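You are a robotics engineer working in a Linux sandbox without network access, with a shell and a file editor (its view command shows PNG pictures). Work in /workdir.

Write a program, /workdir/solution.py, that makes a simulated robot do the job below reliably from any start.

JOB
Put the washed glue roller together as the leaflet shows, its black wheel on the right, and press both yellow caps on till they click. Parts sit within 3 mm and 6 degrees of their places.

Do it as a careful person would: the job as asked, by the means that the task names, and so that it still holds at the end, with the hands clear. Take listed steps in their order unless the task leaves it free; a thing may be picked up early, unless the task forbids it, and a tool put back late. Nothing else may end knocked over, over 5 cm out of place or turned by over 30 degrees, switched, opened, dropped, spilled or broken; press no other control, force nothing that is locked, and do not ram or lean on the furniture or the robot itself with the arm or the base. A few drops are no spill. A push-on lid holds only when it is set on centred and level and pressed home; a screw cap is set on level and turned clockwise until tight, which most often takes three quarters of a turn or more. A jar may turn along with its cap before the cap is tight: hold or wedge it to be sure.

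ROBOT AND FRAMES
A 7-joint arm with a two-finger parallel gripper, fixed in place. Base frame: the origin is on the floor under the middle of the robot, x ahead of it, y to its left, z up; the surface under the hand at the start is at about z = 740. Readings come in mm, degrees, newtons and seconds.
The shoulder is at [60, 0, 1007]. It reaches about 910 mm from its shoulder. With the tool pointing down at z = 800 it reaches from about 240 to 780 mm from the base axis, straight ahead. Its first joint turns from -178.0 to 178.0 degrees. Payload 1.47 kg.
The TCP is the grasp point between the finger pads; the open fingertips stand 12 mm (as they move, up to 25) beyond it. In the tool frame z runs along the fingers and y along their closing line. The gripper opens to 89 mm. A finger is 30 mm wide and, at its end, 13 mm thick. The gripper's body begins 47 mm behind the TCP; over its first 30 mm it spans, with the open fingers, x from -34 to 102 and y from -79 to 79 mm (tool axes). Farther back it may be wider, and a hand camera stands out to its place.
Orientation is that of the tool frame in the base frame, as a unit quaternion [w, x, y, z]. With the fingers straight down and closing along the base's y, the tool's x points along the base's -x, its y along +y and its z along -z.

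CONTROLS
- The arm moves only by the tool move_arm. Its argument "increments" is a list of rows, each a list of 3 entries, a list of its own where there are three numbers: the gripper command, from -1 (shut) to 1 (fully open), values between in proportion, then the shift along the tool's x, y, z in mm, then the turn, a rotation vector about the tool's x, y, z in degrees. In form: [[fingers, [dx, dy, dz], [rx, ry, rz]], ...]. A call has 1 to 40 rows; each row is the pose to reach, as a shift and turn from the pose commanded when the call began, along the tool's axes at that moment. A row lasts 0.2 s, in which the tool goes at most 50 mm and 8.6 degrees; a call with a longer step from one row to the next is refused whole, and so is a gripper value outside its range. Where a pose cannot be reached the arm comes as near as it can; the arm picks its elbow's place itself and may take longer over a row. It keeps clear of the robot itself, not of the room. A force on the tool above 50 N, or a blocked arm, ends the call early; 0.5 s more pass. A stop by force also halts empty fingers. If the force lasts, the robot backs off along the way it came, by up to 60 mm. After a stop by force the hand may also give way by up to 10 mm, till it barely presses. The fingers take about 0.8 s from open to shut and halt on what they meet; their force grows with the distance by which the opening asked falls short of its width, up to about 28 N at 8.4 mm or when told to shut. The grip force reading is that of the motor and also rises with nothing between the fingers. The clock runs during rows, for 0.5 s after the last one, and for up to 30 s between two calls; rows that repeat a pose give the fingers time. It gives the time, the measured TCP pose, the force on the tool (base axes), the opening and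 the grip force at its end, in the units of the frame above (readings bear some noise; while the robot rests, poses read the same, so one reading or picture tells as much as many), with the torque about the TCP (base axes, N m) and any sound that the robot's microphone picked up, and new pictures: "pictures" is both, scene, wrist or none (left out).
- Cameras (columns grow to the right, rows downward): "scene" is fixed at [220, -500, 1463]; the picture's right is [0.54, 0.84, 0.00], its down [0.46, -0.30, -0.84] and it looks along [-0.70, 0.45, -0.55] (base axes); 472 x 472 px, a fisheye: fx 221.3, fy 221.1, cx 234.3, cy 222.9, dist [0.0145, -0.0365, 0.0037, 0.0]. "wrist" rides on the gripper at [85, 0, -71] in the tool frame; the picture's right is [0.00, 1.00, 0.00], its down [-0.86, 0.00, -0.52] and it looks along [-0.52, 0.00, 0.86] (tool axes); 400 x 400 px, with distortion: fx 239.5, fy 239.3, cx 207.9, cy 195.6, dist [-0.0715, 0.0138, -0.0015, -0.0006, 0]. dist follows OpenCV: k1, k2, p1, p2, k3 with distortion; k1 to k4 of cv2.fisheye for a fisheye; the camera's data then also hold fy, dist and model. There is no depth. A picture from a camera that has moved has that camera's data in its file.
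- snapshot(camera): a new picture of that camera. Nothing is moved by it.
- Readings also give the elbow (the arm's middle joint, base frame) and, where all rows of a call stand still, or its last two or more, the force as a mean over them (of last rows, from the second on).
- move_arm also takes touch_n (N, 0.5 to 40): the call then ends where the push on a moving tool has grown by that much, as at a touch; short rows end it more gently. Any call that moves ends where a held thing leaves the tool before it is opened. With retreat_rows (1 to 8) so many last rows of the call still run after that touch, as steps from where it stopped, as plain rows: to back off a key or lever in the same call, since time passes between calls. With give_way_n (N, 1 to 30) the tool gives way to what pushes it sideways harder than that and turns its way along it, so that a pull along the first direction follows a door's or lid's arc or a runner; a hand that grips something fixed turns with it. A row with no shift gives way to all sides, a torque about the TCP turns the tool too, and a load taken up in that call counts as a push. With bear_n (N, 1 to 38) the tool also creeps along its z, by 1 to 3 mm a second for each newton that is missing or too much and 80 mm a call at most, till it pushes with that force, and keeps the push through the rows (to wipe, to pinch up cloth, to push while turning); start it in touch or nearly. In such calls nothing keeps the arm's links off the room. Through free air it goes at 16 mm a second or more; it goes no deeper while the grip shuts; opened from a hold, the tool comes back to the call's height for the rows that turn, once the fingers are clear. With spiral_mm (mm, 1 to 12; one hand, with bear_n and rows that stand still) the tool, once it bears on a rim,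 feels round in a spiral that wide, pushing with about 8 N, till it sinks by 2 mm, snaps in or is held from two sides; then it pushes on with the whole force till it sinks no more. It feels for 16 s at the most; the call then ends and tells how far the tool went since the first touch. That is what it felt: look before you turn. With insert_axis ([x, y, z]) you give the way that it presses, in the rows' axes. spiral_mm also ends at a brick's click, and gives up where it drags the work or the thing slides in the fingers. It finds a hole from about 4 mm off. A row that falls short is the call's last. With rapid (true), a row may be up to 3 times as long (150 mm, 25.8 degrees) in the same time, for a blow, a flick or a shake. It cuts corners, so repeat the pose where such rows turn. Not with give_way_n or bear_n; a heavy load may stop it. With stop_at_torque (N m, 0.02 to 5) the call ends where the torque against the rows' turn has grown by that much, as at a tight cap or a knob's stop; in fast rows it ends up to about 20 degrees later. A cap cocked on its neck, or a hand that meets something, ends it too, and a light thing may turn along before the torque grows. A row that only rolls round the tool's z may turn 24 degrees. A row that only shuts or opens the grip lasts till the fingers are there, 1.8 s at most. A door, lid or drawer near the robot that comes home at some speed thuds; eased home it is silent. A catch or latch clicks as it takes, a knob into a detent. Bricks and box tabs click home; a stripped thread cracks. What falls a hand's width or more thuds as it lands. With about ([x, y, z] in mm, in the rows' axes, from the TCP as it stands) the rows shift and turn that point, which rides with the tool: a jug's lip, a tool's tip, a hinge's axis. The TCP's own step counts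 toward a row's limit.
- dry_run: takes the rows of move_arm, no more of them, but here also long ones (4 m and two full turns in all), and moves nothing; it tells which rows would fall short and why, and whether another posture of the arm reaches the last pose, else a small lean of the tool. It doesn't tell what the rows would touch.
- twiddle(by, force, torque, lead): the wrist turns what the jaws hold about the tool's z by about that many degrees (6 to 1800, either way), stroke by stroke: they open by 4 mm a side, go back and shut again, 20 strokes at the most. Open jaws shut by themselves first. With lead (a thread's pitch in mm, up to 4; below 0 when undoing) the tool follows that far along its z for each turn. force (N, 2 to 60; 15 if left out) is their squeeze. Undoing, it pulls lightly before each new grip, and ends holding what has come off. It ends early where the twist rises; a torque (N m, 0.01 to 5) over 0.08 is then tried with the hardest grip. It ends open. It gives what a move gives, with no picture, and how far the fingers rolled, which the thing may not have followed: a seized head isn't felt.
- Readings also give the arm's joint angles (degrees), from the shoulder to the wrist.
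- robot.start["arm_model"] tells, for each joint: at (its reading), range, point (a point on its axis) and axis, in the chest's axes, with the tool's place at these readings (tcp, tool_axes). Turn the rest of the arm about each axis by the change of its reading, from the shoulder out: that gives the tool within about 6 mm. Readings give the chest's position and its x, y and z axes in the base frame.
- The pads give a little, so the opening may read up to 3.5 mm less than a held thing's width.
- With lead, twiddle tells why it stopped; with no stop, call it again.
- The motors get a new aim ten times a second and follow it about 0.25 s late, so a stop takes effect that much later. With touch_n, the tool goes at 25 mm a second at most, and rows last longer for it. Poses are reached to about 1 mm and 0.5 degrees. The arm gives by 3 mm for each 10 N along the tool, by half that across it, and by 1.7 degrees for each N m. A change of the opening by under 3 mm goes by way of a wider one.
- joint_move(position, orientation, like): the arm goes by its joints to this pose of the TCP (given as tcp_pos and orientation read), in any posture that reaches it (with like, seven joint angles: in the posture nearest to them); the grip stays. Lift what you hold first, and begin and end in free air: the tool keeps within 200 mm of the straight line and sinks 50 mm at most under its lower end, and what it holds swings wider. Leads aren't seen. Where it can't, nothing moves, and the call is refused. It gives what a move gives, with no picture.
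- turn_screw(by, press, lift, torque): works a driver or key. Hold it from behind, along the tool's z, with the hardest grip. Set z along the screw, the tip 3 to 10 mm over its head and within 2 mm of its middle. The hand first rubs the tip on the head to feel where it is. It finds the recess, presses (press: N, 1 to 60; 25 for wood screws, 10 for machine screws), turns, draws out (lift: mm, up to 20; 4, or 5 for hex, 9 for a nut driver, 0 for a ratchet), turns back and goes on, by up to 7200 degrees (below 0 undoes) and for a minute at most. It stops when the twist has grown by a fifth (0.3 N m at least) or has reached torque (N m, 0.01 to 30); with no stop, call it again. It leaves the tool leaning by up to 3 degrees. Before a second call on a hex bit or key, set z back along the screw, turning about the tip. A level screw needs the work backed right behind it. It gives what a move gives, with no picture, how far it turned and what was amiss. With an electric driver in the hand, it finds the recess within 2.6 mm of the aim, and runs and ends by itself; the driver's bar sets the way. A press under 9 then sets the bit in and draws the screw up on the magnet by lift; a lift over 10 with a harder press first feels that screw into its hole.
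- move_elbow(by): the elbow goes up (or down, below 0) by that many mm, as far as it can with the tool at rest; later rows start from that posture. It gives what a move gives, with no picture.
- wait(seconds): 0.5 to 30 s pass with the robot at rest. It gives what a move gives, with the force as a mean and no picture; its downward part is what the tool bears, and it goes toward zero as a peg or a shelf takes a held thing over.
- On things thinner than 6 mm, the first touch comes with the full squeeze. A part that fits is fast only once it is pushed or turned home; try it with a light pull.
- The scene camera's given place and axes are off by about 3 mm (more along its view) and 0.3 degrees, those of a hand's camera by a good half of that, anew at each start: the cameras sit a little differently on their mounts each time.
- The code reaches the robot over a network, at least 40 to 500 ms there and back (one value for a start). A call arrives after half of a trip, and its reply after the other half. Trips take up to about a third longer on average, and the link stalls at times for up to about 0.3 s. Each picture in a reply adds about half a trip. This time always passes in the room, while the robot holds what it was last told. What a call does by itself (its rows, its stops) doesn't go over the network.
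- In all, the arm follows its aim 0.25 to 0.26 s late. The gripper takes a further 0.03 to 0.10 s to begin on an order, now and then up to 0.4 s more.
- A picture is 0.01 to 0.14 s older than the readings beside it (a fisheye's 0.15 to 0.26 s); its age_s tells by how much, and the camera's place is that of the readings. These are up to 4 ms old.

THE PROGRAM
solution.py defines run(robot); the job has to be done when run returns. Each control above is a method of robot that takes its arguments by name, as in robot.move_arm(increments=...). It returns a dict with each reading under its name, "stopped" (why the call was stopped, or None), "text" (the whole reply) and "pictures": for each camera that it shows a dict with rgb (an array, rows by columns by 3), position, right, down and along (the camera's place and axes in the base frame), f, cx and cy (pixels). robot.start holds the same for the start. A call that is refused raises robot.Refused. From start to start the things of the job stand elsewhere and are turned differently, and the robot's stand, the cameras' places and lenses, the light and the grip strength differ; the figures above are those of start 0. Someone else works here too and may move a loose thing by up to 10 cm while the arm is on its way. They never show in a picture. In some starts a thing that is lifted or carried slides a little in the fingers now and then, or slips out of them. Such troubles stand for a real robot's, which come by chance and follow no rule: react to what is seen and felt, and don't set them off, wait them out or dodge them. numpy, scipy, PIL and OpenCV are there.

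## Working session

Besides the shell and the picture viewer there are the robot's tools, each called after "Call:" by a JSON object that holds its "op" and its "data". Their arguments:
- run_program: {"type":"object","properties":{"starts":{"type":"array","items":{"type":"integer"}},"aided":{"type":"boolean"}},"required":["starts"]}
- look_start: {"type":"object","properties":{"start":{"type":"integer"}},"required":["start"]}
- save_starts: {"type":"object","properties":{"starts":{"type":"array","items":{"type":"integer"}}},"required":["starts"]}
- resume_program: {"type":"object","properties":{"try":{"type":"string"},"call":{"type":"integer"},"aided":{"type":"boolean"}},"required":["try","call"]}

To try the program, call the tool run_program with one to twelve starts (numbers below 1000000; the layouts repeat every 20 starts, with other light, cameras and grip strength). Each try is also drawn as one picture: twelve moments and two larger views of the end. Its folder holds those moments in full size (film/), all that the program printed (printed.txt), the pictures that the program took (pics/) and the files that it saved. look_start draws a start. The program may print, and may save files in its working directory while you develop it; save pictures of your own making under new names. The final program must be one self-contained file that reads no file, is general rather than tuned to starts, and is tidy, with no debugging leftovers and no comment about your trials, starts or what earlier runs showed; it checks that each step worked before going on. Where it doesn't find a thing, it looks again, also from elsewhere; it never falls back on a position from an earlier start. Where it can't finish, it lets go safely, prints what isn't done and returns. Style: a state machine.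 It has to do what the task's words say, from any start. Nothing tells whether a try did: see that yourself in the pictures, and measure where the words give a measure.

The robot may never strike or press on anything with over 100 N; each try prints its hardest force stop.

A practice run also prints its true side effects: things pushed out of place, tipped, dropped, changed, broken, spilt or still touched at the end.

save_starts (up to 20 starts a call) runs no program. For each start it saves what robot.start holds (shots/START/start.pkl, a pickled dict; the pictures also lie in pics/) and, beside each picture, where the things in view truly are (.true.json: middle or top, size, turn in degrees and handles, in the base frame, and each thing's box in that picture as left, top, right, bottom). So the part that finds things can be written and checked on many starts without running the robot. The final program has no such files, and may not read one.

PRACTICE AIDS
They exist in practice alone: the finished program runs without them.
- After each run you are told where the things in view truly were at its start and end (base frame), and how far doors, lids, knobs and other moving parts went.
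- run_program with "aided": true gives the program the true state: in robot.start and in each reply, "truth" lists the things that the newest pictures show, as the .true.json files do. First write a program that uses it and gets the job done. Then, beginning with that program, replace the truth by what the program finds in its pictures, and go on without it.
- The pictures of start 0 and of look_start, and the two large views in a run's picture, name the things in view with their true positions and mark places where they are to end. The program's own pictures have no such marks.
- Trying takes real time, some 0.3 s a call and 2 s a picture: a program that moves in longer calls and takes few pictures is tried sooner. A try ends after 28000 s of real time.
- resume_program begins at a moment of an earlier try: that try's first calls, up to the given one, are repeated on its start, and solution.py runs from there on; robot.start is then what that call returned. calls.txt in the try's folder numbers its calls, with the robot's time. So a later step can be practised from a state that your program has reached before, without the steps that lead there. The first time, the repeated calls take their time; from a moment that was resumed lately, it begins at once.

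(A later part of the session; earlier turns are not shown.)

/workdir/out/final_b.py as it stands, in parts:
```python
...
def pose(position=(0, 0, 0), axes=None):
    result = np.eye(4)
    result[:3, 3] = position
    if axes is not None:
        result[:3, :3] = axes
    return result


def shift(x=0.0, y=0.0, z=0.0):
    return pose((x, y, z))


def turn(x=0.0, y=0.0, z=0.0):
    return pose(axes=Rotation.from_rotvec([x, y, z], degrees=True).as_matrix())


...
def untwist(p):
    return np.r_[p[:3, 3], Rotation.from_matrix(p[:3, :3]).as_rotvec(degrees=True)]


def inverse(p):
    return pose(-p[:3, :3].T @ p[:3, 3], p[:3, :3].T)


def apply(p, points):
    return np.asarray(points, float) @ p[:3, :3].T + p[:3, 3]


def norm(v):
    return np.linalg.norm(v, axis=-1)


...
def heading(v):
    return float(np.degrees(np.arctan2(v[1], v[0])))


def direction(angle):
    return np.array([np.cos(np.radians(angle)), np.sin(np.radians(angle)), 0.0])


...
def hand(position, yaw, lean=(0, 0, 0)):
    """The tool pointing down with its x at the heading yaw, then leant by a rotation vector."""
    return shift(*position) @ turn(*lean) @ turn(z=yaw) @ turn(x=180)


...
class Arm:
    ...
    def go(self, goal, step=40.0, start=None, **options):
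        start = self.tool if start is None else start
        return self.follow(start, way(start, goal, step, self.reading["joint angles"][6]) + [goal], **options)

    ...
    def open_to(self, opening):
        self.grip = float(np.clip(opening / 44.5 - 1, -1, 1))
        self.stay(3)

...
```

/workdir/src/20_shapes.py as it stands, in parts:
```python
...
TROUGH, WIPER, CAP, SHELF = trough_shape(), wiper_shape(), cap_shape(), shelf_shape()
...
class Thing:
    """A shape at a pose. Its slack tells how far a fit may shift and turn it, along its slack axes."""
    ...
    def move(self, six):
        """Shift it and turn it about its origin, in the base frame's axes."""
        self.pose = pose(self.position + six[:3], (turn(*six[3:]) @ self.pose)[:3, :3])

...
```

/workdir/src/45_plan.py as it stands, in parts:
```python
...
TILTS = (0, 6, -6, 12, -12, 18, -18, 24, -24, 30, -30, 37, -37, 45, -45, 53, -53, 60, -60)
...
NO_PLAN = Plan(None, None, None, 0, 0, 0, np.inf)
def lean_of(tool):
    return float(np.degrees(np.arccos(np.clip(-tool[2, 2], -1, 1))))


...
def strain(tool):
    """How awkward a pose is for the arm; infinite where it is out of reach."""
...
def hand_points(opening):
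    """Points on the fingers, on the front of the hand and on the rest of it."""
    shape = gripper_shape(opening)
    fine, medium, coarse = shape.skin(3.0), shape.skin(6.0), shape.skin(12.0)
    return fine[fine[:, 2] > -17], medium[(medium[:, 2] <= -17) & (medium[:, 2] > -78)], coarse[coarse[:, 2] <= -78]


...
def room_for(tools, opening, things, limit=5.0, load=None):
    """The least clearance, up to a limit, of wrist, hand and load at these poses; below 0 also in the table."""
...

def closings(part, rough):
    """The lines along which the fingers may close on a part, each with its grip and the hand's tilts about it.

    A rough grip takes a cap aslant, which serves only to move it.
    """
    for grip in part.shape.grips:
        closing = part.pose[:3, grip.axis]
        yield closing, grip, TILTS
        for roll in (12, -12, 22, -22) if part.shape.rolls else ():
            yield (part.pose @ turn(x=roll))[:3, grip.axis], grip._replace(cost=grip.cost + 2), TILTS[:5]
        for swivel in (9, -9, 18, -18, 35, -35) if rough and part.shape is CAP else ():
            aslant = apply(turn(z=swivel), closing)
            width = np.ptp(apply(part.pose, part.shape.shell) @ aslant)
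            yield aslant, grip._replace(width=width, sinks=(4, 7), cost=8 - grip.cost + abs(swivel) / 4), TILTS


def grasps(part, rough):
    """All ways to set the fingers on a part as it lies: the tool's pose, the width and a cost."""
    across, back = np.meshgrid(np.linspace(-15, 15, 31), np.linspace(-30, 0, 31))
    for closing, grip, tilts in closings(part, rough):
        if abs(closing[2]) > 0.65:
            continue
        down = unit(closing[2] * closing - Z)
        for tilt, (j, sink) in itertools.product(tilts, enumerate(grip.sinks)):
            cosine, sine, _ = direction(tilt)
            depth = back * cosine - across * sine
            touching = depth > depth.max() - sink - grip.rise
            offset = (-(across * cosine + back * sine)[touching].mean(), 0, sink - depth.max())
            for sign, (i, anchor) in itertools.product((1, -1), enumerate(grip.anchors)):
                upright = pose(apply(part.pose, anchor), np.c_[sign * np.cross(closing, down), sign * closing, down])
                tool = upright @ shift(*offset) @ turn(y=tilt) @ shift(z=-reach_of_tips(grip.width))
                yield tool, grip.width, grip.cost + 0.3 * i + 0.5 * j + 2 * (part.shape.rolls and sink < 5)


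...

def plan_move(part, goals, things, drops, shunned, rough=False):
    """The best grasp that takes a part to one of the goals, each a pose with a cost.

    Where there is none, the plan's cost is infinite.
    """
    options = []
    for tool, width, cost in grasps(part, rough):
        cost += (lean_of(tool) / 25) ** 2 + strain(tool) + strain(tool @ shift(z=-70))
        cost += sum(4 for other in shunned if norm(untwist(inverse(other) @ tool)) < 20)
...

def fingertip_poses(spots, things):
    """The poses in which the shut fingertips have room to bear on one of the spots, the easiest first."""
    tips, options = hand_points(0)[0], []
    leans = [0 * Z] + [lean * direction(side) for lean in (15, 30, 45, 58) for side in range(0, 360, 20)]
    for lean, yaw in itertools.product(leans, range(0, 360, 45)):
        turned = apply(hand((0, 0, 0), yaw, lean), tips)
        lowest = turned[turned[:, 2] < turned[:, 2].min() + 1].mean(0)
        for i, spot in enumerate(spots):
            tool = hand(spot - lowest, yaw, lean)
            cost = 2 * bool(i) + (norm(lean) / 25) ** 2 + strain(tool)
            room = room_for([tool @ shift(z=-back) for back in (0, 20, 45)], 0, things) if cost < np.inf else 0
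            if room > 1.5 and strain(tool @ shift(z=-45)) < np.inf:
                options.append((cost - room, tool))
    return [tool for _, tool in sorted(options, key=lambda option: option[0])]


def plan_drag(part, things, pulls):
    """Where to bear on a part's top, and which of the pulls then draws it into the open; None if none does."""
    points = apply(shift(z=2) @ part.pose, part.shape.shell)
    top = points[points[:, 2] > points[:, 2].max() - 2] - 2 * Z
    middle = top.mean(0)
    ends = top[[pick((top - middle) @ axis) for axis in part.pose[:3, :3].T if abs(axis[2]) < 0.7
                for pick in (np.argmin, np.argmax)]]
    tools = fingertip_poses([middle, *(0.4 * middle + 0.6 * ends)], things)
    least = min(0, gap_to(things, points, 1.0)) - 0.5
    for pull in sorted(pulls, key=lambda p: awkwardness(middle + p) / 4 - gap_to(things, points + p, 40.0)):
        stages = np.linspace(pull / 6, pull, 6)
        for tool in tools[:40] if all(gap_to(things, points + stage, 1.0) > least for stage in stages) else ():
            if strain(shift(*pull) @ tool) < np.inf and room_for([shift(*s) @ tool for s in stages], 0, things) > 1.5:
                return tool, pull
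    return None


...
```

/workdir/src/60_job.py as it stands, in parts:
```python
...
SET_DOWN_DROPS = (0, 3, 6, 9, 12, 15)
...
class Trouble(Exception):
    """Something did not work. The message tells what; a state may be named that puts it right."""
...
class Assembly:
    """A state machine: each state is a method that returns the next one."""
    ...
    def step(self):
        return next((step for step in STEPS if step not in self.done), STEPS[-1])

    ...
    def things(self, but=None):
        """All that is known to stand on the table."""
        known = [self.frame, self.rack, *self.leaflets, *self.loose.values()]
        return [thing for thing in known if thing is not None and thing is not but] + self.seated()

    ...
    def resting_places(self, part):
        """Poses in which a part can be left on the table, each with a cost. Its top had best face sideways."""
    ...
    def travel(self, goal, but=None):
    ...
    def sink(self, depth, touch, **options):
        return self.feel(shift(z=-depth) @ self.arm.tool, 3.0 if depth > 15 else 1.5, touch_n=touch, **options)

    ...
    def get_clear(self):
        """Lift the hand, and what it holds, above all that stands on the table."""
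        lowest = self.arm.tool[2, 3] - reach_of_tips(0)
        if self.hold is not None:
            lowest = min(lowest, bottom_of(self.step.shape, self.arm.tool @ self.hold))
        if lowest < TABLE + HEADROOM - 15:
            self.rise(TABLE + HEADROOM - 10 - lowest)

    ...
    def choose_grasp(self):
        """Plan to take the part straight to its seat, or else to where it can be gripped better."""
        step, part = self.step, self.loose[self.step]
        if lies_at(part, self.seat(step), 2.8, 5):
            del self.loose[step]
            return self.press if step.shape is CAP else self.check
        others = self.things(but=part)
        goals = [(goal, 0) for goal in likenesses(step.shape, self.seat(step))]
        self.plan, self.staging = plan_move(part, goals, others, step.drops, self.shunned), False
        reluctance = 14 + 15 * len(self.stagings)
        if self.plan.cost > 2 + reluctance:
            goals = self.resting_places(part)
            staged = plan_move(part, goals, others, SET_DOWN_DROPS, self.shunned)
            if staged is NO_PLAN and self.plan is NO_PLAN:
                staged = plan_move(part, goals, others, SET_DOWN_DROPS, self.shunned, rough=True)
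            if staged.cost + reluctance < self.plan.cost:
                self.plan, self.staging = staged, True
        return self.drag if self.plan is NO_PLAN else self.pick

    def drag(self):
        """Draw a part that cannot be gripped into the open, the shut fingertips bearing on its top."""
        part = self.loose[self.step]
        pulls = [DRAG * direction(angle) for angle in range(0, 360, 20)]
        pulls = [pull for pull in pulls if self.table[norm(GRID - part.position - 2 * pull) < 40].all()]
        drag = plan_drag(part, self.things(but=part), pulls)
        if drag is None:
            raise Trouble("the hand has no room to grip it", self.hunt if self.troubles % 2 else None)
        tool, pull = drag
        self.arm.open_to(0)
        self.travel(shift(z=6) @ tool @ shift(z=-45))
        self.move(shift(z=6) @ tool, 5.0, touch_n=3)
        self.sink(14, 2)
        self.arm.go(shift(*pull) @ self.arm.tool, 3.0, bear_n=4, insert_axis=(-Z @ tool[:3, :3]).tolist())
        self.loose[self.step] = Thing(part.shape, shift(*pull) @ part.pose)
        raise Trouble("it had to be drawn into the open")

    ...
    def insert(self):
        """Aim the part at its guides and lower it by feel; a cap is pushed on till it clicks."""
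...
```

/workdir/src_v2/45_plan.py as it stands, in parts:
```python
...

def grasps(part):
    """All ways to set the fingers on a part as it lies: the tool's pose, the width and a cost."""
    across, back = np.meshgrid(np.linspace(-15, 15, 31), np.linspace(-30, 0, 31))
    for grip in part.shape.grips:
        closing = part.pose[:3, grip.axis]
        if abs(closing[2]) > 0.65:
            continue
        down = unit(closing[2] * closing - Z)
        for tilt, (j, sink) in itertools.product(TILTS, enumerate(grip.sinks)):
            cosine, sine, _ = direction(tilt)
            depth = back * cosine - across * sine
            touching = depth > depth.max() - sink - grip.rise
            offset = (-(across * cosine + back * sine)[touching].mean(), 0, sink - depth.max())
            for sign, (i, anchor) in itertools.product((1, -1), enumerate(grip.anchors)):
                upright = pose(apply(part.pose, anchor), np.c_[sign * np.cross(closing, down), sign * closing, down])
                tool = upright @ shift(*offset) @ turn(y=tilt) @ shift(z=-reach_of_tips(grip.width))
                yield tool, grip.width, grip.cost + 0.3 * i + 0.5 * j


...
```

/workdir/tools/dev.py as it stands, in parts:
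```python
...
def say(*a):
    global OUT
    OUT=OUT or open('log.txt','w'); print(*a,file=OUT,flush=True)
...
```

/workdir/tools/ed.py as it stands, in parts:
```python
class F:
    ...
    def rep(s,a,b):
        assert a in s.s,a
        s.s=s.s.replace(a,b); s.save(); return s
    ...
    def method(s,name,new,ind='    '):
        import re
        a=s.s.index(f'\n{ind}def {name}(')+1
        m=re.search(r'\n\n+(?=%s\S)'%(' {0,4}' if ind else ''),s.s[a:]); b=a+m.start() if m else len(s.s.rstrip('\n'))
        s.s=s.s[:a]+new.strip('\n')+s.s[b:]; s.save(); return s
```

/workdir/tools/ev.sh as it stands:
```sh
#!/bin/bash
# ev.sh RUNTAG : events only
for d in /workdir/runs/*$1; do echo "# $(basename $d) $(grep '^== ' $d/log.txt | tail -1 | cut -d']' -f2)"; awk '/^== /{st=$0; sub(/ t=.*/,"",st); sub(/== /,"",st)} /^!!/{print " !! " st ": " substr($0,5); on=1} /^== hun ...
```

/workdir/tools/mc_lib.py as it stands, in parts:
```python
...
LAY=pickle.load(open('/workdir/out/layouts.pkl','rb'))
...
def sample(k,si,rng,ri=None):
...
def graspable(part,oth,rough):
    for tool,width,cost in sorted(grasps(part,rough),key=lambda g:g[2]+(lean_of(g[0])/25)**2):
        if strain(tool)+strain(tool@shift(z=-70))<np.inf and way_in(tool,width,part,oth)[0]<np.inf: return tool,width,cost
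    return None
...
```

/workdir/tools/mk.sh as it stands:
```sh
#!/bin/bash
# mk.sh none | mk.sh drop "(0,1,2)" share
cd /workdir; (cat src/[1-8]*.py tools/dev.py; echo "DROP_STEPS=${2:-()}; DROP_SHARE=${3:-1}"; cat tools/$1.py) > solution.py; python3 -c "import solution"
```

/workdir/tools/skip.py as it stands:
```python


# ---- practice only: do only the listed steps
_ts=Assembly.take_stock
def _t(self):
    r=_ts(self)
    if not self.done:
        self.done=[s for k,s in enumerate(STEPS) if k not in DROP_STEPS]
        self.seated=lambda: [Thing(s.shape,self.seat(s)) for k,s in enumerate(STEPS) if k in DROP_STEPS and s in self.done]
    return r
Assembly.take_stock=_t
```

Call:
{"op": "run_program", "data": {"starts": [184,185], "aided": true}}

```text
start 184: the program ran to its end; ended at 755 s after 335 calls; force stops 0; side effects: none; picture: runs/042_start184/film.png
truly, at the start (base frame, mm): roller frame middle [428.0, 66.0, 793.0], turned -83.0 degrees; glue trough middle [369.0, 325.0, 754.0], turned 163.0 degrees; glue wiper middle [498.0, -190.0, 774.0], turned -90.0 degrees; brass roller middle [344.0, -199.0, 778.0], turned -90.0 degrees; rubber roller middle [424.0, -190.0, 774.0], turned -90.0 degrees; feed shelf middle [513.0, 362.0, 745.0], turned -117.0 degrees; bearing cap middle [473.0, 265.0, 750.0], turned 29.0 degrees; bearing cap middle [539.0, 215.0, 750.0], turned 27.0 degrees; roller leaflet middle [705.0, 17.0, 873.0], turned -96.0 degrees
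truly, at the end (base frame, mm): roller frame middle [428.0, 66.0, 793.0], turned -83.0 degrees; glue trough middle [369.0, 325.0, 754.0], turned 163.0 degrees; glue wiper middle [498.0, -190.0, 774.0], turned -90.0 degrees; brass roller middle [344.0, -199.0, 778.0], turned -90.0 degrees; rubber roller middle [424.0, -190.0, 774.0], turned -90.0 degrees; feed shelf middle [521.0, 322.0, 745.0], turned -124.0 degrees; bearing cap middle [460.0, 230.0, 750.0], turned 25.0 degrees; bearing cap middle [560.0, 175.0, 750.0], turned 32.0 degrees; roller leaflet middle [705.0, 17.0, 873.0], turned -96.0 degrees
yellow up [ 0. -0.  1.] lean 15 rel -130 tip [0.1 0.3] along 25 aside 2 tilt 0 
yellow up [0. 0. 1.] lean 30 rel 110 tip [0.1 0.5] along 53 aside 1 tilt 0 
yellow up [0. 0. 1.] lean 30 rel -150 tip [0.2 0.5] along 54 aside 0 tilt 0 
yellow up [0. 0. 1.] lean 45 rel 130 tip [0.5 0.5] along 55 aside 2 tilt 0 
yellow up [-0.  0.  1.] lean 45 rel -170 tip [0.6 0.4] along 53 aside 1 tilt 0 
yellow up [0. 0. 1.] lean 45 rel -110 tip [0.2 0.7] along 51 aside 1 tilt 0 
yellow up [0. 0. 1.] lean 58 rel -150 tip [0.7 0.5] along 1 aside 0 tilt 0 a pose is out of reach
yellow up [-0.  0.  1.] lean 30 rel 130 tip [0.4 0.3] along 0 aside 1 tilt 0 
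beech up [-0. -0.  1.] lean 15 rel -50 tip [0.2 0.1] along 51 aside 1 tilt 0 
beech up [-0. -0.  1.] lean 45 rel -130 tip [0.7 0.1] along 51 aside 1 tilt 0 
beech up [-0. -0.  1.] lean 15 rel -10 tip [0.1 0.2] along 55 aside 1 tilt 0 
beech up [-0. -0.  1.] lean 45 rel 30 tip [0.7 0.1] along 28 aside 0 tilt 0

start 185: the program ran to its end; ended at 658 s after 343 calls; force stops 0; side effects: none; picture: runs/042_start185/film.png
truly, at the start (base frame, mm): roller frame middle [389.0, -26.0, 793.0], turned -97.0 degrees; glue trough middle [336.0, 273.0, 754.0], turned 69.0 degrees; glue wiper middle [498.0, -240.0, 774.0], turned -90.0 degrees; brass roller middle [344.0, -249.0, 778.0], turned -90.0 degrees; rubber roller middle [424.0, -240.0, 774.0], turned -90.0 degrees; feed shelf middle [507.0, 288.0, 745.0], turned -85.0 degrees; bearing cap middle [439.0, 217.0, 750.0], turned -69.0 degrees; bearing cap middle [467.0, 143.0, 750.0], turned -132.0 degrees; roller leaflet middle [686.0, 55.0, 873.0], turned -93.0 degrees
truly, at the end (base frame, mm): roller frame middle [389.0, -26.0, 793.0], turned -97.0 degrees; glue trough middle [336.0, 273.0, 754.0], turned 69.0 degrees; glue wiper middle [498.0, -240.0, 774.0], turned -90.0 degrees; brass roller middle [344.0, -249.0, 778.0], turned -90.0 degrees; rubber roller middle [424.0, -240.0, 774.0], turned -90.0 degrees; feed shelf middle [513.0, 271.0, 745.0], turned -94.0 degrees; bearing cap middle [467.0, 126.0, 750.0], turned -69.0 degrees; bearing cap middle [526.0, 152.0, 750.0], turned 43.0 degrees; roller leaflet middle [686.0, 55.0, 873.0], turned -93.0 degrees
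yellow up [ 0. -0.  1.] lean 45 rel -10 tip [0.7 0.1] along 55 aside 0 tilt 0 
yellow up [0. 0. 1.] lean 58 rel -150 tip [0.4 0.8] along 55 aside 0 tilt 0 
yellow up [0. 0. 1.] lean 15 rel 170 tip [0.2 0.1] along 42 aside 4 tilt 0 
yellow up [ 1. -0. -0.] lean 15 rel 70 tip [0.3 0. ] along 53 aside 0 tilt 90 
yellow up [ 0. -0.  1.] lean 15 rel -50 tip [0.  0.3] along 53 aside 1 tilt 0 
yellow up [ 0. -0.  1.] lean 45 rel 10 tip [0.5 0.5] along 32 aside 2 tilt 0 
yellow up [ 0. -0.  1.] lean 15 rel 10 tip [0.2 0.2] along 48 aside 3 tilt 0 
yellow up [ 0. -0.  1.] lean 45 rel 130 tip [0.7 0.2] along 53 aside 1 tilt 0 
beech up [-0.  0.  1.] lean 45 rel 70 tip [0.5 0.5] along 54 aside 1 tilt 0 
beech up [-0.  0.  1.] lean 45 rel 130 tip [0.2 0.7] along 52 aside 1 tilt 0 
beech up [-0.  0.  1.] lean 58 rel -110 tip [0.4 0.8] along 53 aside 1 tilt 0 
beech up [-0.  0.  1.] lean 30 rel -90 tip [0.5 0.2] along 52 aside 1 tilt 0
```

```bash
cd /workdir; grep -A6 "== drag" runs/042_start184/log.txt | grep -v "look\|^--" | cut -c1-170 | sed -n '1,5p;31,44p'
```

```text
== drag [right cap] t=64.5 cpu=19 mem=283
   mv t=69.0 {} asked=[0. 0. 0.] went=[0.1 0.2 0. ] F=[0.5, -0.2, -0.2] w=0.1  
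   mv t=77.7 {'touch_n': 3} asked=[ 12.   -6.1 -43.9] went=[ 13.1  -7.3 -45.5] F=[-0.5, 0.5, 0.4] w=0.1  
   mv t=79.9 {'touch_n': 2} asked=[  0.   0. -14.] went=[ 0.5 -0.3 -5.4] F=[0.0, -1.3, 0.6] w=0.1  stopped in row 6: TOUCH; the commanded pos
   mv t=84.8 {'bear_n': 4} asked=[  9.6 -54.2   0. ] went=[  8.4 -53.   -8.9] F=[0.2, -0.1, 0.3] w=0.1  
   mv t=339.0 {'touch_n': 3} asked=[ 27.7 -17.  -31.2] went=[ 27.2 -17.2 -31.5] F=[1.1, 0.4, -0.2] w=0.2  
   mv t=341.2 {'touch_n': 2} asked=[  0.   0. -14.] went=[ 1.8 -0.3 -7.4] F=[0.1, 0.0, 0.0] w=0.2  stopped in row 7: TOUCH; the commanded pos
   mv t=346.1 {'bear_n': 4} asked=[ 42.1 -35.4   0. ] went=[ 41.5 -34.6   0.9] F=[0.4, 0.4, 2.3] w=0.2  
!!  Trouble('it had to be drawn into the open')
   mv t=352.3 {'give_way_n': 3, 'touch_n': 20} asked=[  0.    0.  100.6] went=[-1.7 -2.1 98.3] F=[-0.5, 0.2, 0.2] w=0.2  
== drag [left cap] t=404.6 cpu=38 mem=334
   mv t=409.3 {} asked=[0. 0. 0.] went=[0.1 0.1 0. ] F=[0.2, 0.4, -0.9] w=0.0  
   mv t=419.0 {'touch_n': 3} asked=[-11.4 -30.6 -32.6] went=[-11.6 -30.4 -33.1] F=[-0.1, 0.3, -0.7] w=0.0  
   mv t=421.5 {'touch_n': 2} asked=[  0.   0. -14.] went=[ 0.2 -2.  -7.9] F=[0.7, 0.0, 0.9] w=0.0  stopped in row 8: TOUCH; the commanded pos
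   mv t=426.5 {'bear_n': 4} asked=[-55.   0.   0.] went=[-53.4   2.   -0.8] F=[1.7, 0.7, 3.4] w=0.0  
!!  Trouble('it had to be drawn into the open')
   mv t=432.6 {'give_way_n': 3, 'touch_n': 20} asked=[  0.   -0.  104.4] went=[ -0.5  -1.4 104.8] F=[-0.1, -0.1, 0.1] w=0.0  
== drag [left cap] t=450.3 cpu=41 mem=334
   mv t=454.6 {} asked=[0. 0. 0.] went=[ 0.1  0.  -0.1] F=[0.5, 0.3, 0.2] w=0.0  
```

```bash
cd /workdir; export OMP_NUM_THREADS=1 OPENBLAS_NUM_THREADS=1; cat > tools/mc4.py <<'EOF'
exec(open('/workdir/tools/mc_lib.py').read())
rng=np.random.default_rng(10+int(sys.argv[1])); c=collections.Counter(); T=[]
for si,N in ((4,25),(5,15)):
    for k in LAY:
        for _ in range(N):
            fr,part,oth,r=sample(k,si,rng)
            if graspable(part,oth,False): c['ok']+=1; continue
            t0=time.time(); d=plan_drag(part,oth,[55*direction(a) for a in range(0,360,20)]); T.append(time.time()-t0)
            c['rough' if graspable(part,oth,True) else 'norough','drag' if d else 'nodrag']+=1
print(c,np.max(T),np.mean(T))
EOF
(python3 tools/mc4.py 0 > out/mc0.txt 2>&1 &  python3 tools/mc4.py 1 > out/mc1.txt 2>&1; wait); cat out/mc0.txt out/mc1.txt
```

```text
Counter({'ok': 749, ('rough', 'drag'): 26, ('norough', 'drag'): 25}) 11.503127574920654 5.506404918782851
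Counter({'ok': 752, ('rough', 'drag'): 28, ('norough', 'drag'): 15, ('norough', 'nodrag'): 5}) 13.029668092727661 4.654156352082889
```

```bash
cd /workdir; export OMP_NUM_THREADS=1 OPENBLAS_NUM_THREADS=1; cat > /tmp/e.py <<'EOF'
import sys; sys.path.insert(0,'/workdir/tools')
from ed import F
f=F('src/45_plan.py')
f.method('closings','''
def closings(part):
    """The lines along which the fingers may close on a part, each with its grip and the hand's tilts about it."""
    for grip in part.shape.grips:
        yield part.pose[:3, grip.axis], grip, TILTS
        for roll in (12, -12, 22, -22) if part.shape.rolls else ():
            yield (part.pose @ turn(x=roll))[:3, grip.axis], grip._replace(cost=grip.cost + 2), TILTS[:5]
''',ind='')
f.rep('def grasps(part, rough):','def grasps(part):').rep('closings(part, rough):','closings(part):')
f.rep('def plan_move(part, goals, things, drops, shunned, rough=False):','''def effort(tool, shunned):
    """What it costs the arm to come to a pose from behind; more where it has failed before."""
    repeats = sum(norm(untwist(inverse(other) @ tool)) < 20 for other in shunned)
    return (lean_of(tool) / 25) ** 2 + strain(tool) + strain(tool @ shift(z=-70)) + 4 * repeats


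def plan_move(part, goals, things, drops, shunned):''')
f.rep('''grasps(part, rough):
        cost += (lean_of(tool) / 25) ** 2 + strain(tool) + strain(tool @ shift(z=-70))
        cost += sum(4 for other in shunned if norm(untwist(inverse(other) @ tool)) < 20)
''','''grasps(part):
        cost += effort(tool, shunned)
''')
f.method('fingertip_poses','''
def fingertip_poses(spots, things, shunned):
    """The poses in which the shut fingertips have room to bear on one of the spots, the easiest first."""
    options = []
    leans = [0 * Z] + [lean * direction(side) for lean in (15, 30, 45, 58) for side in range(0, 360, 20)]
    for lean, yaw in itertools.product(leans, range(0, 360, 45)):
        tips = apply(hand((0, 0, 0), yaw, lean), hand_points(0)[0])
        lowest = tips[tips[:, 2] < tips[:, 2].min() + 1].mean(0)
        for i, spot in enumerate(spots):
            tool = hand(spot - lowest, yaw, lean)
            cost = effort(tool, shunned) + 2 * bool(i)
            room = room_for([tool @ shift(z=-back) for back in (0, 20, 45)], 0, things) if cost < np.inf else 0
            if room > 1.5:
                options.append((cost - room, tool))
    return [tool for _, tool in sorted(options, key=lambda option: option[0])]
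''',ind='')
f.rep('def plan_drag(part, things, pulls):','def plan_drag(part, pulls, things, shunned):').rep('0.6 * ends)], things)','0.6 * ends)], things, shunned)')
f=F('src/60_job.py')
f.rep('''            goals = self.resting_places(part)
            staged = plan_move(part, goals, others, SET_DOWN_DROPS, self.shunned)
            if staged is NO_PLAN and self.plan is NO_PLAN:
                staged = plan_move(part, goals, others, SET_DOWN_DROPS, self.shunned, rough=True)
''','''            staged = plan_move(part, self.resting_places(part), others, SET_DOWN_DROPS, self.shunned)
''')
f.rep('plan_drag(part, self.things(but=part), pulls)','plan_drag(part, pulls, self.things(but=part), self.shunned)')
f.rep('''        tool, pull = drag
''','''        tool, pull = drag
        self.shunned.append(tool)
''')
EOF
python3 /tmp/e.py; sed -i 's/grasps(part,rough)/grasps(part)/' tools/mc_lib.py; grep -n "rough" src/*.py; sed -n '/^def closings/,/^def grasps/p;/^def effort/,/^def bottom_of/p' src/45_plan.py; grep -n "Grip(" src/20_shapes.py
```

```text
src/10_geometry.py:1:"""Assemble the glue roller: trough, wiper, brass roller, rubber roller, two caps, shelf.
src/20_shapes.py:172:def trough_shape():
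src/20_shapes.py:341:TROUGH, WIPER, CAP, SHELF = trough_shape(), wiper_shape(), cap_shape(), shelf_shape()
src/50_arm.py:24:    rough = [from_polar(p) for p in np.linspace(a, b, 7)]
src/50_arm.py:25:    moves = np.array([untwist(inverse(p) @ q) for p, q in zip(rough, rough[1:])])
src/50_arm.py:77:        """Go through the poses, one to a row. Returns why the arm stopped early, or None."""
src/60_job.py:9:    Step("trough", TROUGH, (0, 0, 26), None, (94, 6), (0,), -11, 8),
def closings(part):
    """The lines along which the fingers may close on a part, each with its grip and the hand's tilts about it."""
    for grip in part.shape.grips:
        yield part.pose[:3, grip.axis], grip, TILTS
        for roll in (12, -12, 22, -22) if part.shape.rolls else ():
            yield (part.pose @ turn(x=roll))[:3, grip.axis], grip._replace(cost=grip.cost + 2), TILTS[:5]


def grasps(part):
def effort(tool, shunned):
    """What it costs the arm to come to a pose from behind; more where it has failed before."""
    repeats = sum(norm(untwist(inverse(other) @ tool)) < 20 for other in shunned)
    return (lean_of(tool) / 25) ** 2 + strain(tool) + strain(tool @ shift(z=-70)) + 4 * repeats


def plan_move(part, goals, things, drops, shunned):
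    """The best grasp that takes a part to one of the goals, each a pose with a cost.

    Where there is none, the plan's cost is infinite.
    """
    options = []
    for tool, width, cost in grasps(part):
        cost += effort(tool, shunned)
        hold = inverse(part.pose) @ tool
        for goal, extra in goals if cost < np.inf else ():
            lean = lean_of(goal @ hold)
            if lean < 62:
                options.append((cost + extra + (lean / 16) ** 2, tool, width, goal, goal @ hold))
    best, entries, patience = NO_PLAN, {}, 150
    for cost, tool, width, goal, end in sorted(options, key=lambda option: option[0]):
        patience -= best is not NO_PLAN
        if cost > best.cost or not patience:
            break
        if id(tool) not in entries:
            entries[id(tool)] = way_in(tool, width, part, things)
        entry, spare, aside = entries[id(tool)]
        if cost + entry < best.cost:
            cost += strain(end) + strain(shift(z=100) @ end) / 2
        if cost + entry < best.cost:
            leaving, drop = way_out(end, width, things, drops)
            cost += entry + leaving
            if cost < best.cost:
                best = Plan(tool @ shift(y=aside), inverse(tool) @ part.pose, goal, drop, width, spare, cost)
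    return best


def fingertip_poses(spots, things, shunned):
    """The poses in which the shut fingertips have room to bear on one of the spots, the easiest first."""
    options = []
    leans = [0 * Z] + [lean * direction(side) for lean in (15, 30, 45, 58) for side in range(0, 360, 20)]
    for lean, yaw in itertools.product(leans, range(0, 360, 45)):
        tips = apply(hand((0, 0, 0), yaw, lean), hand_points(0)[0])
        lowest = tips[tips[:, 2] < tips[:, 2].min() + 1].mean(0)
        for i, spot in enumerate(spots):
            tool = hand(spot - lowest, yaw, lean)
            cost = effort(tool, shunned) + 2 * bool(i)
            room = room_for([tool @ shift(z=-back) for back in (0, 20, 45)], 0, things) if cost < np.inf else 0
            if room > 1.5:
                options.append((cost - room, tool))
    return [tool for _, tool in sorted(options, key=lambda option: option[0])]


def plan_drag(part, pulls, things, shunned):
    """Where to bear on a part's top, and which of the pulls then draws it into the open; None if none does."""
    points = apply(shift(z=2) @ part.pose, part.shape.shell)
    top = points[points[:, 2] > points[:, 2].max() - 2] - 2 * Z
    middle = top.mean(0)
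    ends = top[[pick((top - middle) @ axis) for axis in part.pose[:3, :3].T if abs(axis[2]) < 0.7
                for pick in (np.argmin, np.argmax)]]
    tools = fingertip_poses([middle, *(0.4 * middle + 0.6 * ends)], things, shunned)
    least = min(0, gap_to(things, points, 1.0)) - 0.5
    for pull in sorted(pulls, key=lambda p: awkwardness(middle + p) / 4 - gap_to(things, points + p, 40.0)):
        stages = np.linspace(pull / 6, pull, 6)
        for tool in tools[:40] if all(gap_to(things, points + stage, 1.0) > least for stage in stages) else ():
            if strain(shift(*pull) @ tool) < np.inf and room_for([shift(*s) @ tool for s in stages], 0, things) > 1.5:
                return tool, pull
    return None


def bottom_of(shape, at):
180:    s.grips = [Grip(1, 56, [(x, 0, 0) for x in (0, -18, 18, -46, 46)], (4, 0), 13, 0),
181:               Grip(2, 28, [(x, y, 0) for x in (0, -46, 46) for y in (14, -14)], (4,), 13, 2)]
200:    s.grips = [Grip(0, 32, [(0, 0, 10)], (10, 7, 4), 13, 0), Grip(1, 3, [(0, 0, 13)], (10, 13, 6), 13, 5),
201:               Grip(0, 32, [(0, 0, 8)], (1.2,), 1.5, 6), Grip(2, 52, [(0, 0, 0)], (1.2,), 1.5, 7),
202:               Grip(2, 22.4, [(x, 0, -14.8) for x in (36, -36, 55, -55, 65, -65)], (1.2,), 1.5, 8)]
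221:    s.grips = [Grip(1, 2 * radius, [(x, 0, 0) for x in xs], (8, 6, 4), 1, cost)
252:    s.grips = [Grip(0, 20, [(0, 0, 0)], (4, 7, 1), 10, 0), Grip(1, 28, [(0, 0, 0), (0, 0, 5)], (4, 7, 1), 10, 3),
253:               Grip(2, 20, [(0, 0, 0)], (4, 7, 1), 10, 5)]
275:    s.grips = [Grip(1, 48, [(0, 0, 0), (-12, 0, 0), (12, 0, 0)], (2.8,), 4.7, 0),
276:               Grip(2, 10, [(0, 10, 0), (0, -10, 0)], (4,), 13, 2)]
```

```bash
cd /workdir; cat tools/skip.py > tools/knock.py; cat >> tools/knock.py <<'EOF'
import zlib
KNOCKED=False
_cg=Assembly.choose_grasp
def _g(self):
    global KNOCKED
    if self.step.shape is WIPER and not KNOCKED:
        KNOCKED=True; part=self.loose[self.step]; rng=np.random.default_rng(zlib.crc32(self.frame.pose.tobytes()))
        spot=apply(part.pose,(rng.uniform(-10,10),0,rng.uniform(-14,-6)))
        tool=hand(spot+25*Z+6*self.rack.pose[:3,1],heading(self.rack.pose[:3,1])+90)
        self.arm.open_to(0); self.travel(shift(z=40)@tool); self.move(shift(z=18)@tool,10.); self.sink(24,4); self.get_clear(); say('KNOCKED')
        return self.locate
    return _cg(self)
Assembly.choose_grasp=_g
EOF
tools/mk.sh knock "(1,)" 1
```

```text
(no output)
```

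Call:
{"op": "run_program", "data": {"starts": [1001,1021,1041,1061], "aided": true}}

```text
start 1001: the program ran to its end; ended at 155 s after 70 calls; force stops 0; side effects: none; picture: runs/043_start1001/film.png
truly, at the start (base frame, mm): roller frame middle [416.0, 95.0, 793.0], turned -80.0 degrees; glue trough middle [335.0, 295.0, 754.0], turned -117.0 degrees; glue wiper middle [458.0, -143.0, 765.0], turned -79.0 degrees; brass roller middle [344.0, -149.0, 778.0], turned -90.0 degrees; rubber roller middle [424.0, -140.0, 774.0], turned -90.0 degrees; feed shelf middle [433.0, 305.0, 745.0], turned -90.0 degrees; bearing cap middle [492.0, 397.0, 750.0], turned 66.0 degrees; bearing cap middle [517.0, 327.0, 750.0], turned 44.0 degrees; roller leaflet middle [664.0, 199.0, 873.0], turned -93.0 degrees
truly, at the end (base frame, mm): roller frame middle [416.0, 95.0, 793.0], turned -80.0 degrees; glue trough middle [335.0, 295.0, 754.0], turned -117.0 degrees; glue wiper middle [454.0, 102.0, 814.0], turned -80.0 degrees; brass roller middle [344.0, -149.0, 778.0], turned -90.0 degrees; rubber roller middle [422.0, -140.0, 774.0], turned -90.0 degrees; feed shelf middle [433.0, 305.0, 745.0], turned -90.0 degrees; bearing cap middle [492.0, 397.0, 750.0], turned 66.0 degrees; bearing cap middle [517.0, 327.0, 750.0], turned 44.0 degrees; roller leaflet middle [664.0, 199.0, 873.0], turned -93.0 degrees
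The glue roller is put together.

start 1021: the program ran to its end; ended at 145 s after 69 calls; force stops 0; side effects: none; picture: runs/043_start1021/film.png
truly, at the start (base frame, mm): roller frame middle [416.0, 96.0, 793.0], turned -80.0 degrees; glue trough middle [335.0, 295.0, 754.0], turned -117.0 degrees; glue wiper middle [458.0, -143.0, 765.0], turned -79.0 degrees; brass roller middle [344.0, -149.0, 778.0], turned -90.0 degrees; rubber roller middle [424.0, -140.0, 774.0], turned -90.0 degrees; feed shelf middle [433.0, 305.0, 745.0], turned -90.0 degrees; bearing cap middle [492.0, 397.0, 750.0], turned 66.0 degrees; bearing cap middle [517.0, 327.0, 750.0], turned 44.0 degrees
truly, at the end (base frame, mm): roller frame middle [416.0, 96.0, 793.0], turned -80.0 degrees; glue trough middle [335.0, 295.0, 754.0], turned -117.0 degrees; glue wiper middle [454.0, 102.0, 814.0], turned -80.0 degrees; brass roller middle [344.0, -149.0, 778.0], turned -90.0 degrees; rubber roller middle [422.0, -140.0, 774.0], turned -90.0 degrees; feed shelf middle [433.0, 305.0, 745.0], turned -90.0 degrees; bearing cap middle [492.0, 397.0, 750.0], turned 66.0 degrees; bearing cap middle [517.0, 327.0, 750.0], turned 44.0 degrees; roller leaflet middle [664.0, 200.0, 873.0], turned -93.0 degrees
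The glue roller is put together.

start 1041: the program ran to its end; ended at 165 s after 68 calls; force stops 0; side effects: none; picture: runs/043_start1041/film.png
truly, at the start (base frame, mm): roller frame middle [416.0, 96.0, 793.0], turned -80.0 degrees; glue trough middle [335.0, 295.0, 754.0], turned -117.0 degrees; glue wiper middle [458.0, -143.0, 765.0], turned -79.0 degrees; brass roller middle [344.0, -149.0, 778.0], turned -90.0 degrees; rubber roller middle [424.0, -140.0, 774.0], turned -90.0 degrees; feed shelf middle [433.0, 305.0, 745.0], turned -90.0 degrees; bearing cap middle [492.0, 397.0, 750.0], turned 66.0 degrees; bearing cap middle [517.0, 327.0, 750.0], turned 44.0 degrees; roller leaflet middle [664.0, 200.0, 873.0], turned -93.0 degrees
truly, at the end (base frame, mm): roller frame middle [416.0, 96.0, 793.0], turned -80.0 degrees; glue trough middle [335.0, 295.0, 754.0], turned -117.0 degrees; glue wiper middle [454.0, 102.0, 814.0], turned -80.0 degrees; brass roller middle [344.0, -149.0, 778.0], turned -90.0 degrees; rubber roller middle [423.0, -140.0, 774.0], turned -90.0 degrees; feed shelf middle [433.0, 305.0, 745.0], turned -90.0 degrees; bearing cap middle [492.0, 397.0, 750.0], turned 66.0 degrees; bearing cap middle [517.0, 327.0, 750.0], turned 44.0 degrees; roller leaflet middle [664.0, 200.0, 873.0], turned -93.0 degrees
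The glue roller is put together.

start 1061: the program ran to its end; ended at 166 s after 74 calls; force stops 0; side effects: none; picture: runs/043_start1061/film.png
truly, at the start (base frame, mm): roller frame middle [416.0, 96.0, 793.0], turned -80.0 degrees; glue trough middle [335.0, 295.0, 754.0], turned -117.0 degrees; glue wiper middle [458.0, -143.0, 765.0], turned -79.0 degrees; brass roller middle [344.0, -149.0, 778.0], turned -90.0 degrees; rubber roller middle [424.0, -140.0, 774.0], turned -90.0 degrees; feed shelf middle [433.0, 305.0, 745.0], turned -90.0 degrees; bearing cap middle [492.0, 397.0, 750.0], turned 66.0 degrees; bearing cap middle [517.0, 327.0, 750.0], turned 44.0 degrees; roller leaflet middle [664.0, 200.0, 873.0], turned -93.0 degrees
truly, at the end (base frame, mm): roller frame middle [416.0, 96.0, 793.0], turned -80.0 degrees; glue trough middle [335.0, 295.0, 754.0], turned -117.0 degrees; glue wiper middle [454.0, 102.0, 814.0], turned -80.0 degrees; brass roller middle [344.0, -149.0, 778.0], turned -90.0 degrees; rubber roller middle [422.0, -140.0, 774.0], turned -90.0 degrees; feed shelf middle [433.0, 305.0, 745.0], turned -90.0 degrees; bearing cap middle [492.0, 397.0, 750.0], turned 66.0 degrees; bearing cap middle [517.0, 327.0, 750.0], turned 44.0 degrees; roller leaflet middle [664.0, 200.0, 873.0], turned -93.0 degrees
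The glue roller is put together.
```

```bash
cd /workdir; for d in runs/043*; do grep -A14 KNOCKED $d/log.txt | grep "inspect\|plan w" | cut -c1-170; done
```

```text
    inspect #14 [ 455.3 -143.6  765.8] up=[-0.    0.74  0.67] sup=0.88 cr=0.85 cl=0.57 x=0.89 TRUE ([455.0, -144.0, 766.0], 50)
    plan w=32+14 lean=24/24 drop=0 cost=11.7 staging=False at=[ 451. -144.  798.] goalup=[-0.  0.  1.]
    inspect #13 [ 454.7 -144.   766.3] up=[0.   0.74 0.67] sup=0.96 cr=0.93 cl=0.66 x=0.95 TRUE ([455.0, -144.0, 766.0], 49)
    plan w=32+20 lean=24/24 drop=0 cost=11.3 staging=False at=[ 451. -145.  799.] goalup=[-0.  0.  1.]
    inspect #13 [ 455.5 -145.2  766.1] up=[0.   0.74 0.67] sup=0.89 cr=0.86 cl=0.59 x=0.92 TRUE ([456.0, -144.0, 766.0], 49)
    plan w=32+20 lean=24/24 drop=0 cost=11.3 staging=False at=[ 452. -146.  799.] goalup=[-0.  0.  1.]
    inspect #14 [ 455.  -144.4  766. ] up=[-0.    0.74  0.67] sup=0.89 cr=0.86 cl=0.58 x=0.90 TRUE ([455.0, -144.0, 766.0], 49)
    plan w=32+20 lean=24/24 drop=0 cost=11.3 staging=False at=[ 451. -145.  799.] goalup=[-0.  0.  1.]
```

```bash
cd /workdir; cat tools/skip.py > tools/knock.py; cat >> tools/knock.py <<'EOF'
import zlib
KNOCKED=False
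_rise=Assembly.rise
def _r(self,by):
    global KNOCKED
    if self.step.shape is WIPER and not KNOCKED and self.hold is not None:
        KNOCKED=True; rng=np.random.default_rng(zlib.crc32(self.frame.pose.tobytes()))
        part=self.arm.tool@self.hold; y=self.rack.pose[:3,1]
        self.arm.go(shift(z=3)@self.arm.tool,3.); self.arm.go(shift(*y*rng.uniform(10,16))@self.arm.tool,3.,touch_n=4)
        self.hold=None; self.arm.open_to(50); self.loose[self.step]=Thing(WIPER,part); say('KNOCKED')
        raise Trouble('knocked')
    return _rise(self,by)
Assembly.rise=_r
EOF
tools/mk.sh knock "(1,)" 1
```

```text
(no output)
```

Call:
{"op": "run_program", "data": {"starts": [1001,1021,1041,1061], "aided": true}}

```text
start 1001: the program ran to its end; ended at 156 s after 74 calls; force stops 0; side effects: none; picture: runs/044_start1001/film.png
truly, at the start (base frame, mm): roller frame middle [416.0, 95.0, 793.0], turned -80.0 degrees; glue trough middle [335.0, 295.0, 754.0], turned -117.0 degrees; glue wiper middle [458.0, -143.0, 765.0], turned -79.0 degrees; brass roller middle [344.0, -149.0, 778.0], turned -90.0 degrees; rubber roller middle [424.0, -140.0, 774.0], turned -90.0 degrees; feed shelf middle [433.0, 305.0, 745.0], turned -90.0 degrees; bearing cap middle [492.0, 397.0, 750.0], turned 66.0 degrees; bearing cap middle [517.0, 327.0, 750.0], turned 44.0 degrees; roller leaflet middle [664.0, 199.0, 873.0], turned -93.0 degrees
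truly, at the end (base frame, mm): roller frame middle [416.0, 95.0, 793.0], turned -80.0 degrees; glue trough middle [335.0, 295.0, 754.0], turned -117.0 degrees; glue wiper middle [454.0, 103.0, 814.0], turned -80.0 degrees; brass roller middle [344.0, -149.0, 778.0], turned -90.0 degrees; rubber roller middle [424.0, -140.0, 774.0], turned -90.0 degrees; feed shelf middle [433.0, 305.0, 745.0], turned -90.0 degrees; bearing cap middle [492.0, 397.0, 750.0], turned 66.0 degrees; bearing cap middle [517.0, 327.0, 750.0], turned 44.0 degrees; roller leaflet middle [664.0, 199.0, 873.0], turned -93.0 degrees
wiper: knocked
The glue roller is put together.

start 1021: the program crashed; ended at 165 s after 66 calls; force stops 0; side effects: none; picture: runs/044_start1021/film.png
truly, at the start (base frame, mm): roller frame middle [416.0, 96.0, 793.0], turned -80.0 degrees; glue trough middle [335.0, 295.0, 754.0], turned -117.0 degrees; glue wiper middle [458.0, -143.0, 765.0], turned -79.0 degrees; brass roller middle [344.0, -149.0, 778.0], turned -90.0 degrees; rubber roller middle [424.0, -140.0, 774.0], turned -90.0 degrees; feed shelf middle [433.0, 305.0, 745.0], turned -90.0 degrees; bearing cap middle [492.0, 397.0, 750.0], turned 66.0 degrees; bearing cap middle [517.0, 327.0, 750.0], turned 44.0 degrees
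truly, at the end (base frame, mm): roller frame middle [416.0, 96.0, 793.0], turned -80.0 degrees; glue trough middle [335.0, 295.0, 754.0], turned -117.0 degrees; glue wiper middle [442.0, -152.0, 770.0], turned -91.0 degrees; brass roller middle [344.0, -149.0, 778.0], turned -90.0 degrees; rubber roller middle [424.0, -140.0, 774.0], turned -90.0 degrees; feed shelf middle [433.0, 305.0, 745.0], turned -90.0 degrees; bearing cap middle [492.0, 397.0, 750.0], turned 66.0 degrees; bearing cap middle [517.0, 327.0, 750.0], turned 44.0 degrees; metal spacer middle [462.0, -459.0, 755.0], turned -90.0 degrees; letter o block middle [398.0, -459.0, 757.0], turned -90.0 degrees; roller leaflet middle [664.0, 200.0, 873.0], turned -93.0 degrees; letter w block middle [334.0, -459.0, 757.0], turned -88.0 degrees; letter f block middle [462.0, -515.0, 757.0], turned -89.0 degrees; letter a block middle [398.0, -515.0, 757.0], turned -90.0 degrees; letter e block middle [334.0, -515.0, 757.0], turned -87.0 degrees
wiper: knocked
wiper: it slipped out of the fingers
Traceback (most recent call last):
  File "solution.py", line 2025, in run
    try: JOB.run()
         ~~~~~~~^^
  File "solution.py", line 1418, in run
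    state = state()
  File "solution.py", line 2015, in g
    p=self.plan; say(f"    plan w={p.width}+{p.spare} lean={lean_of(p.tool):.0f}/{lean_of(p.goal@inverse(p.hold)):.0f} drop={p.drop} cost={p.cost:.1f} staging={self.staging} at={p.tool[:3,3].round()} goalup={p.goal[2,:3].round(1)}")
                                                            ~~~~~~~^^^^^^^^
  File "solution.py", line 1008, in lean_of
    return float(np.degrees(np.arccos(np.clip(-tool[2, 2], -1, 1))))
                                               ~~~~^^^^^^
TypeError: 'NoneType' object is not subscriptable

start 1041: the program ran to its end; ended at 166 s after 76 calls; force stops 0; side effects: none; picture: runs/044_start1041/film.png
truly, at the start (base frame, mm): roller frame middle [416.0, 96.0, 793.0], turned -80.0 degrees; glue trough middle [335.0, 295.0, 754.0], turned -117.0 degrees; glue wiper middle [458.0, -143.0, 765.0], turned -79.0 degrees; brass roller middle [344.0, -149.0, 778.0], turned -90.0 degrees; rubber roller middle [424.0, -140.0, 774.0], turned -90.0 degrees; feed shelf middle [433.0, 305.0, 745.0], turned -90.0 degrees; bearing cap middle [492.0, 397.0, 750.0], turned 66.0 degrees; bearing cap middle [517.0, 327.0, 750.0], turned 44.0 degrees; roller leaflet middle [664.0, 200.0, 873.0], turned -93.0 degrees
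truly, at the end (base frame, mm): roller frame middle [416.0, 96.0, 793.0], turned -80.0 degrees; glue trough middle [335.0, 295.0, 754.0], turned -117.0 degrees; glue wiper middle [454.0, 103.0, 814.0], turned -80.0 degrees; brass roller middle [344.0, -149.0, 778.0], turned -90.0 degrees; rubber roller middle [424.0, -140.0, 774.0], turned -90.0 degrees; feed shelf middle [433.0, 305.0, 745.0], turned -90.0 degrees; bearing cap middle [492.0, 397.0, 750.0], turned 66.0 degrees; bearing cap middle [517.0, 327.0, 750.0], turned 44.0 degrees; roller leaflet middle [664.0, 200.0, 873.0], turned -93.0 degrees
wiper: knocked
The glue roller is put together.

start 1061: the program ran to its end; ended at 175 s after 77 calls; force stops 0; side effects: none; picture: runs/044_start1061/film.png
truly, at the start (base frame, mm): roller frame middle [416.0, 96.0, 793.0], turned -80.0 degrees; glue trough middle [335.0, 295.0, 754.0], turned -117.0 degrees; glue wiper middle [458.0, -143.0, 765.0], turned -79.0 degrees; brass roller middle [344.0, -149.0, 778.0], turned -90.0 degrees; rubber roller middle [424.0, -140.0, 774.0], turned -90.0 degrees; feed shelf middle [433.0, 305.0, 745.0], turned -90.0 degrees; bearing cap middle [492.0, 397.0, 750.0], turned 66.0 degrees; bearing cap middle [517.0, 327.0, 750.0], turned 44.0 degrees; roller leaflet middle [664.0, 200.0, 873.0], turned -93.0 degrees
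truly, at the end (base frame, mm): roller frame middle [416.0, 96.0, 793.0], turned -80.0 degrees; glue trough middle [335.0, 295.0, 754.0], turned -117.0 degrees; glue wiper middle [453.0, 102.0, 814.0], turned -80.0 degrees; brass roller middle [344.0, -149.0, 778.0], turned -90.0 degrees; rubber roller middle [424.0, -140.0, 774.0], turned -90.0 degrees; feed shelf middle [433.0, 305.0, 745.0], turned -90.0 degrees; bearing cap middle [492.0, 397.0, 750.0], turned 66.0 degrees; bearing cap middle [517.0, 327.0, 750.0], turned 44.0 degrees; roller leaflet middle [664.0, 200.0, 873.0], turned -93.0 degrees
wiper: knocked
The glue roller is put together.
```

```bash
cd /workdir; tools/ev.sh '044*'
```

```text
# 044_start1001  t=152.8 cpu=40 mem=307
 search blue -> [458. -142.2 766.] up=[0. 0.74 0.67] sup=0.93 cr=0.90 cl=0.59 x=0.88 3s
 inspect #12 [458.6 -142.4 765.9] up=[0. 0.74 0.67] sup=0.87 cr=0.84 cl=0.56 x=0.88 TRUE ([458, -143, 765], 51)
 plan w=32+20 lean=24/24 drop=0 cost=9.9 staging=False at=[455. -143. 799.] goalup=[-0. 0. 1.]
 !! pick [wiper]: ('knocked')
 inspect #16 [456.7 -143.8 765.6] up=[-0. 0.74 0.67] sup=0.90 cr=0.87 cl=0.57 x=0.91 TRUE ([457, -144, 765], 50)
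 plan w=32+20 lean=24/24 drop=0 cost=14.4 staging=False at=[453. -145. 798.] goalup=[-0. 0. 1.]
# 044_start1021  t=164.6 cpu=63 mem=304
 search blue -> [457.8 -142.7 766.3] up=[-0. 0.74 0.67] sup=0.96 cr=0.93 cl=0.68 x=0.91 5s
 inspect #11 [458.2 -143.1 766.3] up=[0. 0.74 0.67] sup=0.92 cr=0.89 cl=0.63 x=0.95 TRUE ([458, -143, 765], 51)
 plan w=32+20 lean=24/24 drop=0 cost=9.9 staging=False at=[454. -144. 799.] goalup=[-0. 0. 1.]
 !! pick [wiper]: ('knocked')
 inspect #15 [457.4 -145.4 765.9] up=[0. 0.74 0.67] sup=0.92 cr=0.89 cl=0.61 x=0.93 TRUE ([457, -145, 765], 50)
 plan w=32+20 lean=24/24 drop=0 cost=14.1 staging=False at=[453. -146. 798.] goalup=[-0. 0. 1.]
 !! pick [wiper]: ('it slipped out of the fingers')
 inspect #19 [462. -167.4 749.5] up=[0. 1. 0.] sup=0.27 cr=0.09 cl=0.07 x=0.35 TRUE ([442, -152, 770], 32)
 search blue -> [443.7 -151.8 772.1] up=[-0. 0.42 0.91] sup=0.66 cr=0.64 cl=0.45 x=0.69 25s
 inspect #21 [442.7 -152. 770.4] up=[-0. 0.52 0.86] sup=0.82 cr=0.79 cl=0.58 x=0.89 TRUE ([442, -152, 770], 32)
# 044_start1041  t=162.8 cpu=41 mem=302
 search blue -> [458.8 -142.6 766.] up=[0. 0.74 0.67] sup=0.96 cr=0.92 cl=0.60 x=0.92 5s
 inspect #11 [458.4 -142.9 766.] up=[-0. 0.74 0.67] sup=0.84 cr=0.82 cl=0.56 x=0.88 TRUE ([458, -143, 765], 51)
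 plan w=32+20 lean=24/24 drop=0 cost=9.9 staging=False at=[455. -144. 799.] goalup=[-0. 0. 1.]
 !! pick [wiper]: ('knocked')
 inspect #15 [456.8 -143.4 765.1] up=[-0. 0.75 0.66] sup=0.89 cr=0.86 cl=0.59 x=0.94 TRUE ([457, -143, 765], 50)
 plan w=32+20 lean=24/24 drop=0 cost=14.5 staging=False at=[453. -144. 798.] goalup=[-0. 0. 1.]
# 044_start1061  t=171.8 cpu=42 mem=340
 search blue -> [459. -143.4 766.1] up=[-0. 0.74 0.67] sup=0.95 cr=0.92 cl=0.61 x=0.94 4s
 inspect #12 [457.6 -142.8 765.9] up=[-0. 0.74 0.67] sup=0.86 cr=0.83 cl=0.56 x=0.87 TRUE ([458, -143, 765], 51)
 plan w=32+20 lean=24/24 drop=0 cost=10.1 staging=False at=[454. -144. 799.] goalup=[-0. 0. 1.]
 !! pick [wiper]: ('knocked')
 inspect #16 [456.4 -144.1 764.6] up=[-0. 0.74 0.67] sup=0.83 cr=0.81 cl=0.54 x=0.82 TRUE ([457, -144, 765], 50)
 plan w=32+20 lean=24/24 drop=0 cost=14.3 staging=False at=[453. -145. 797.] goalup=[-0. 0. 1.]
```

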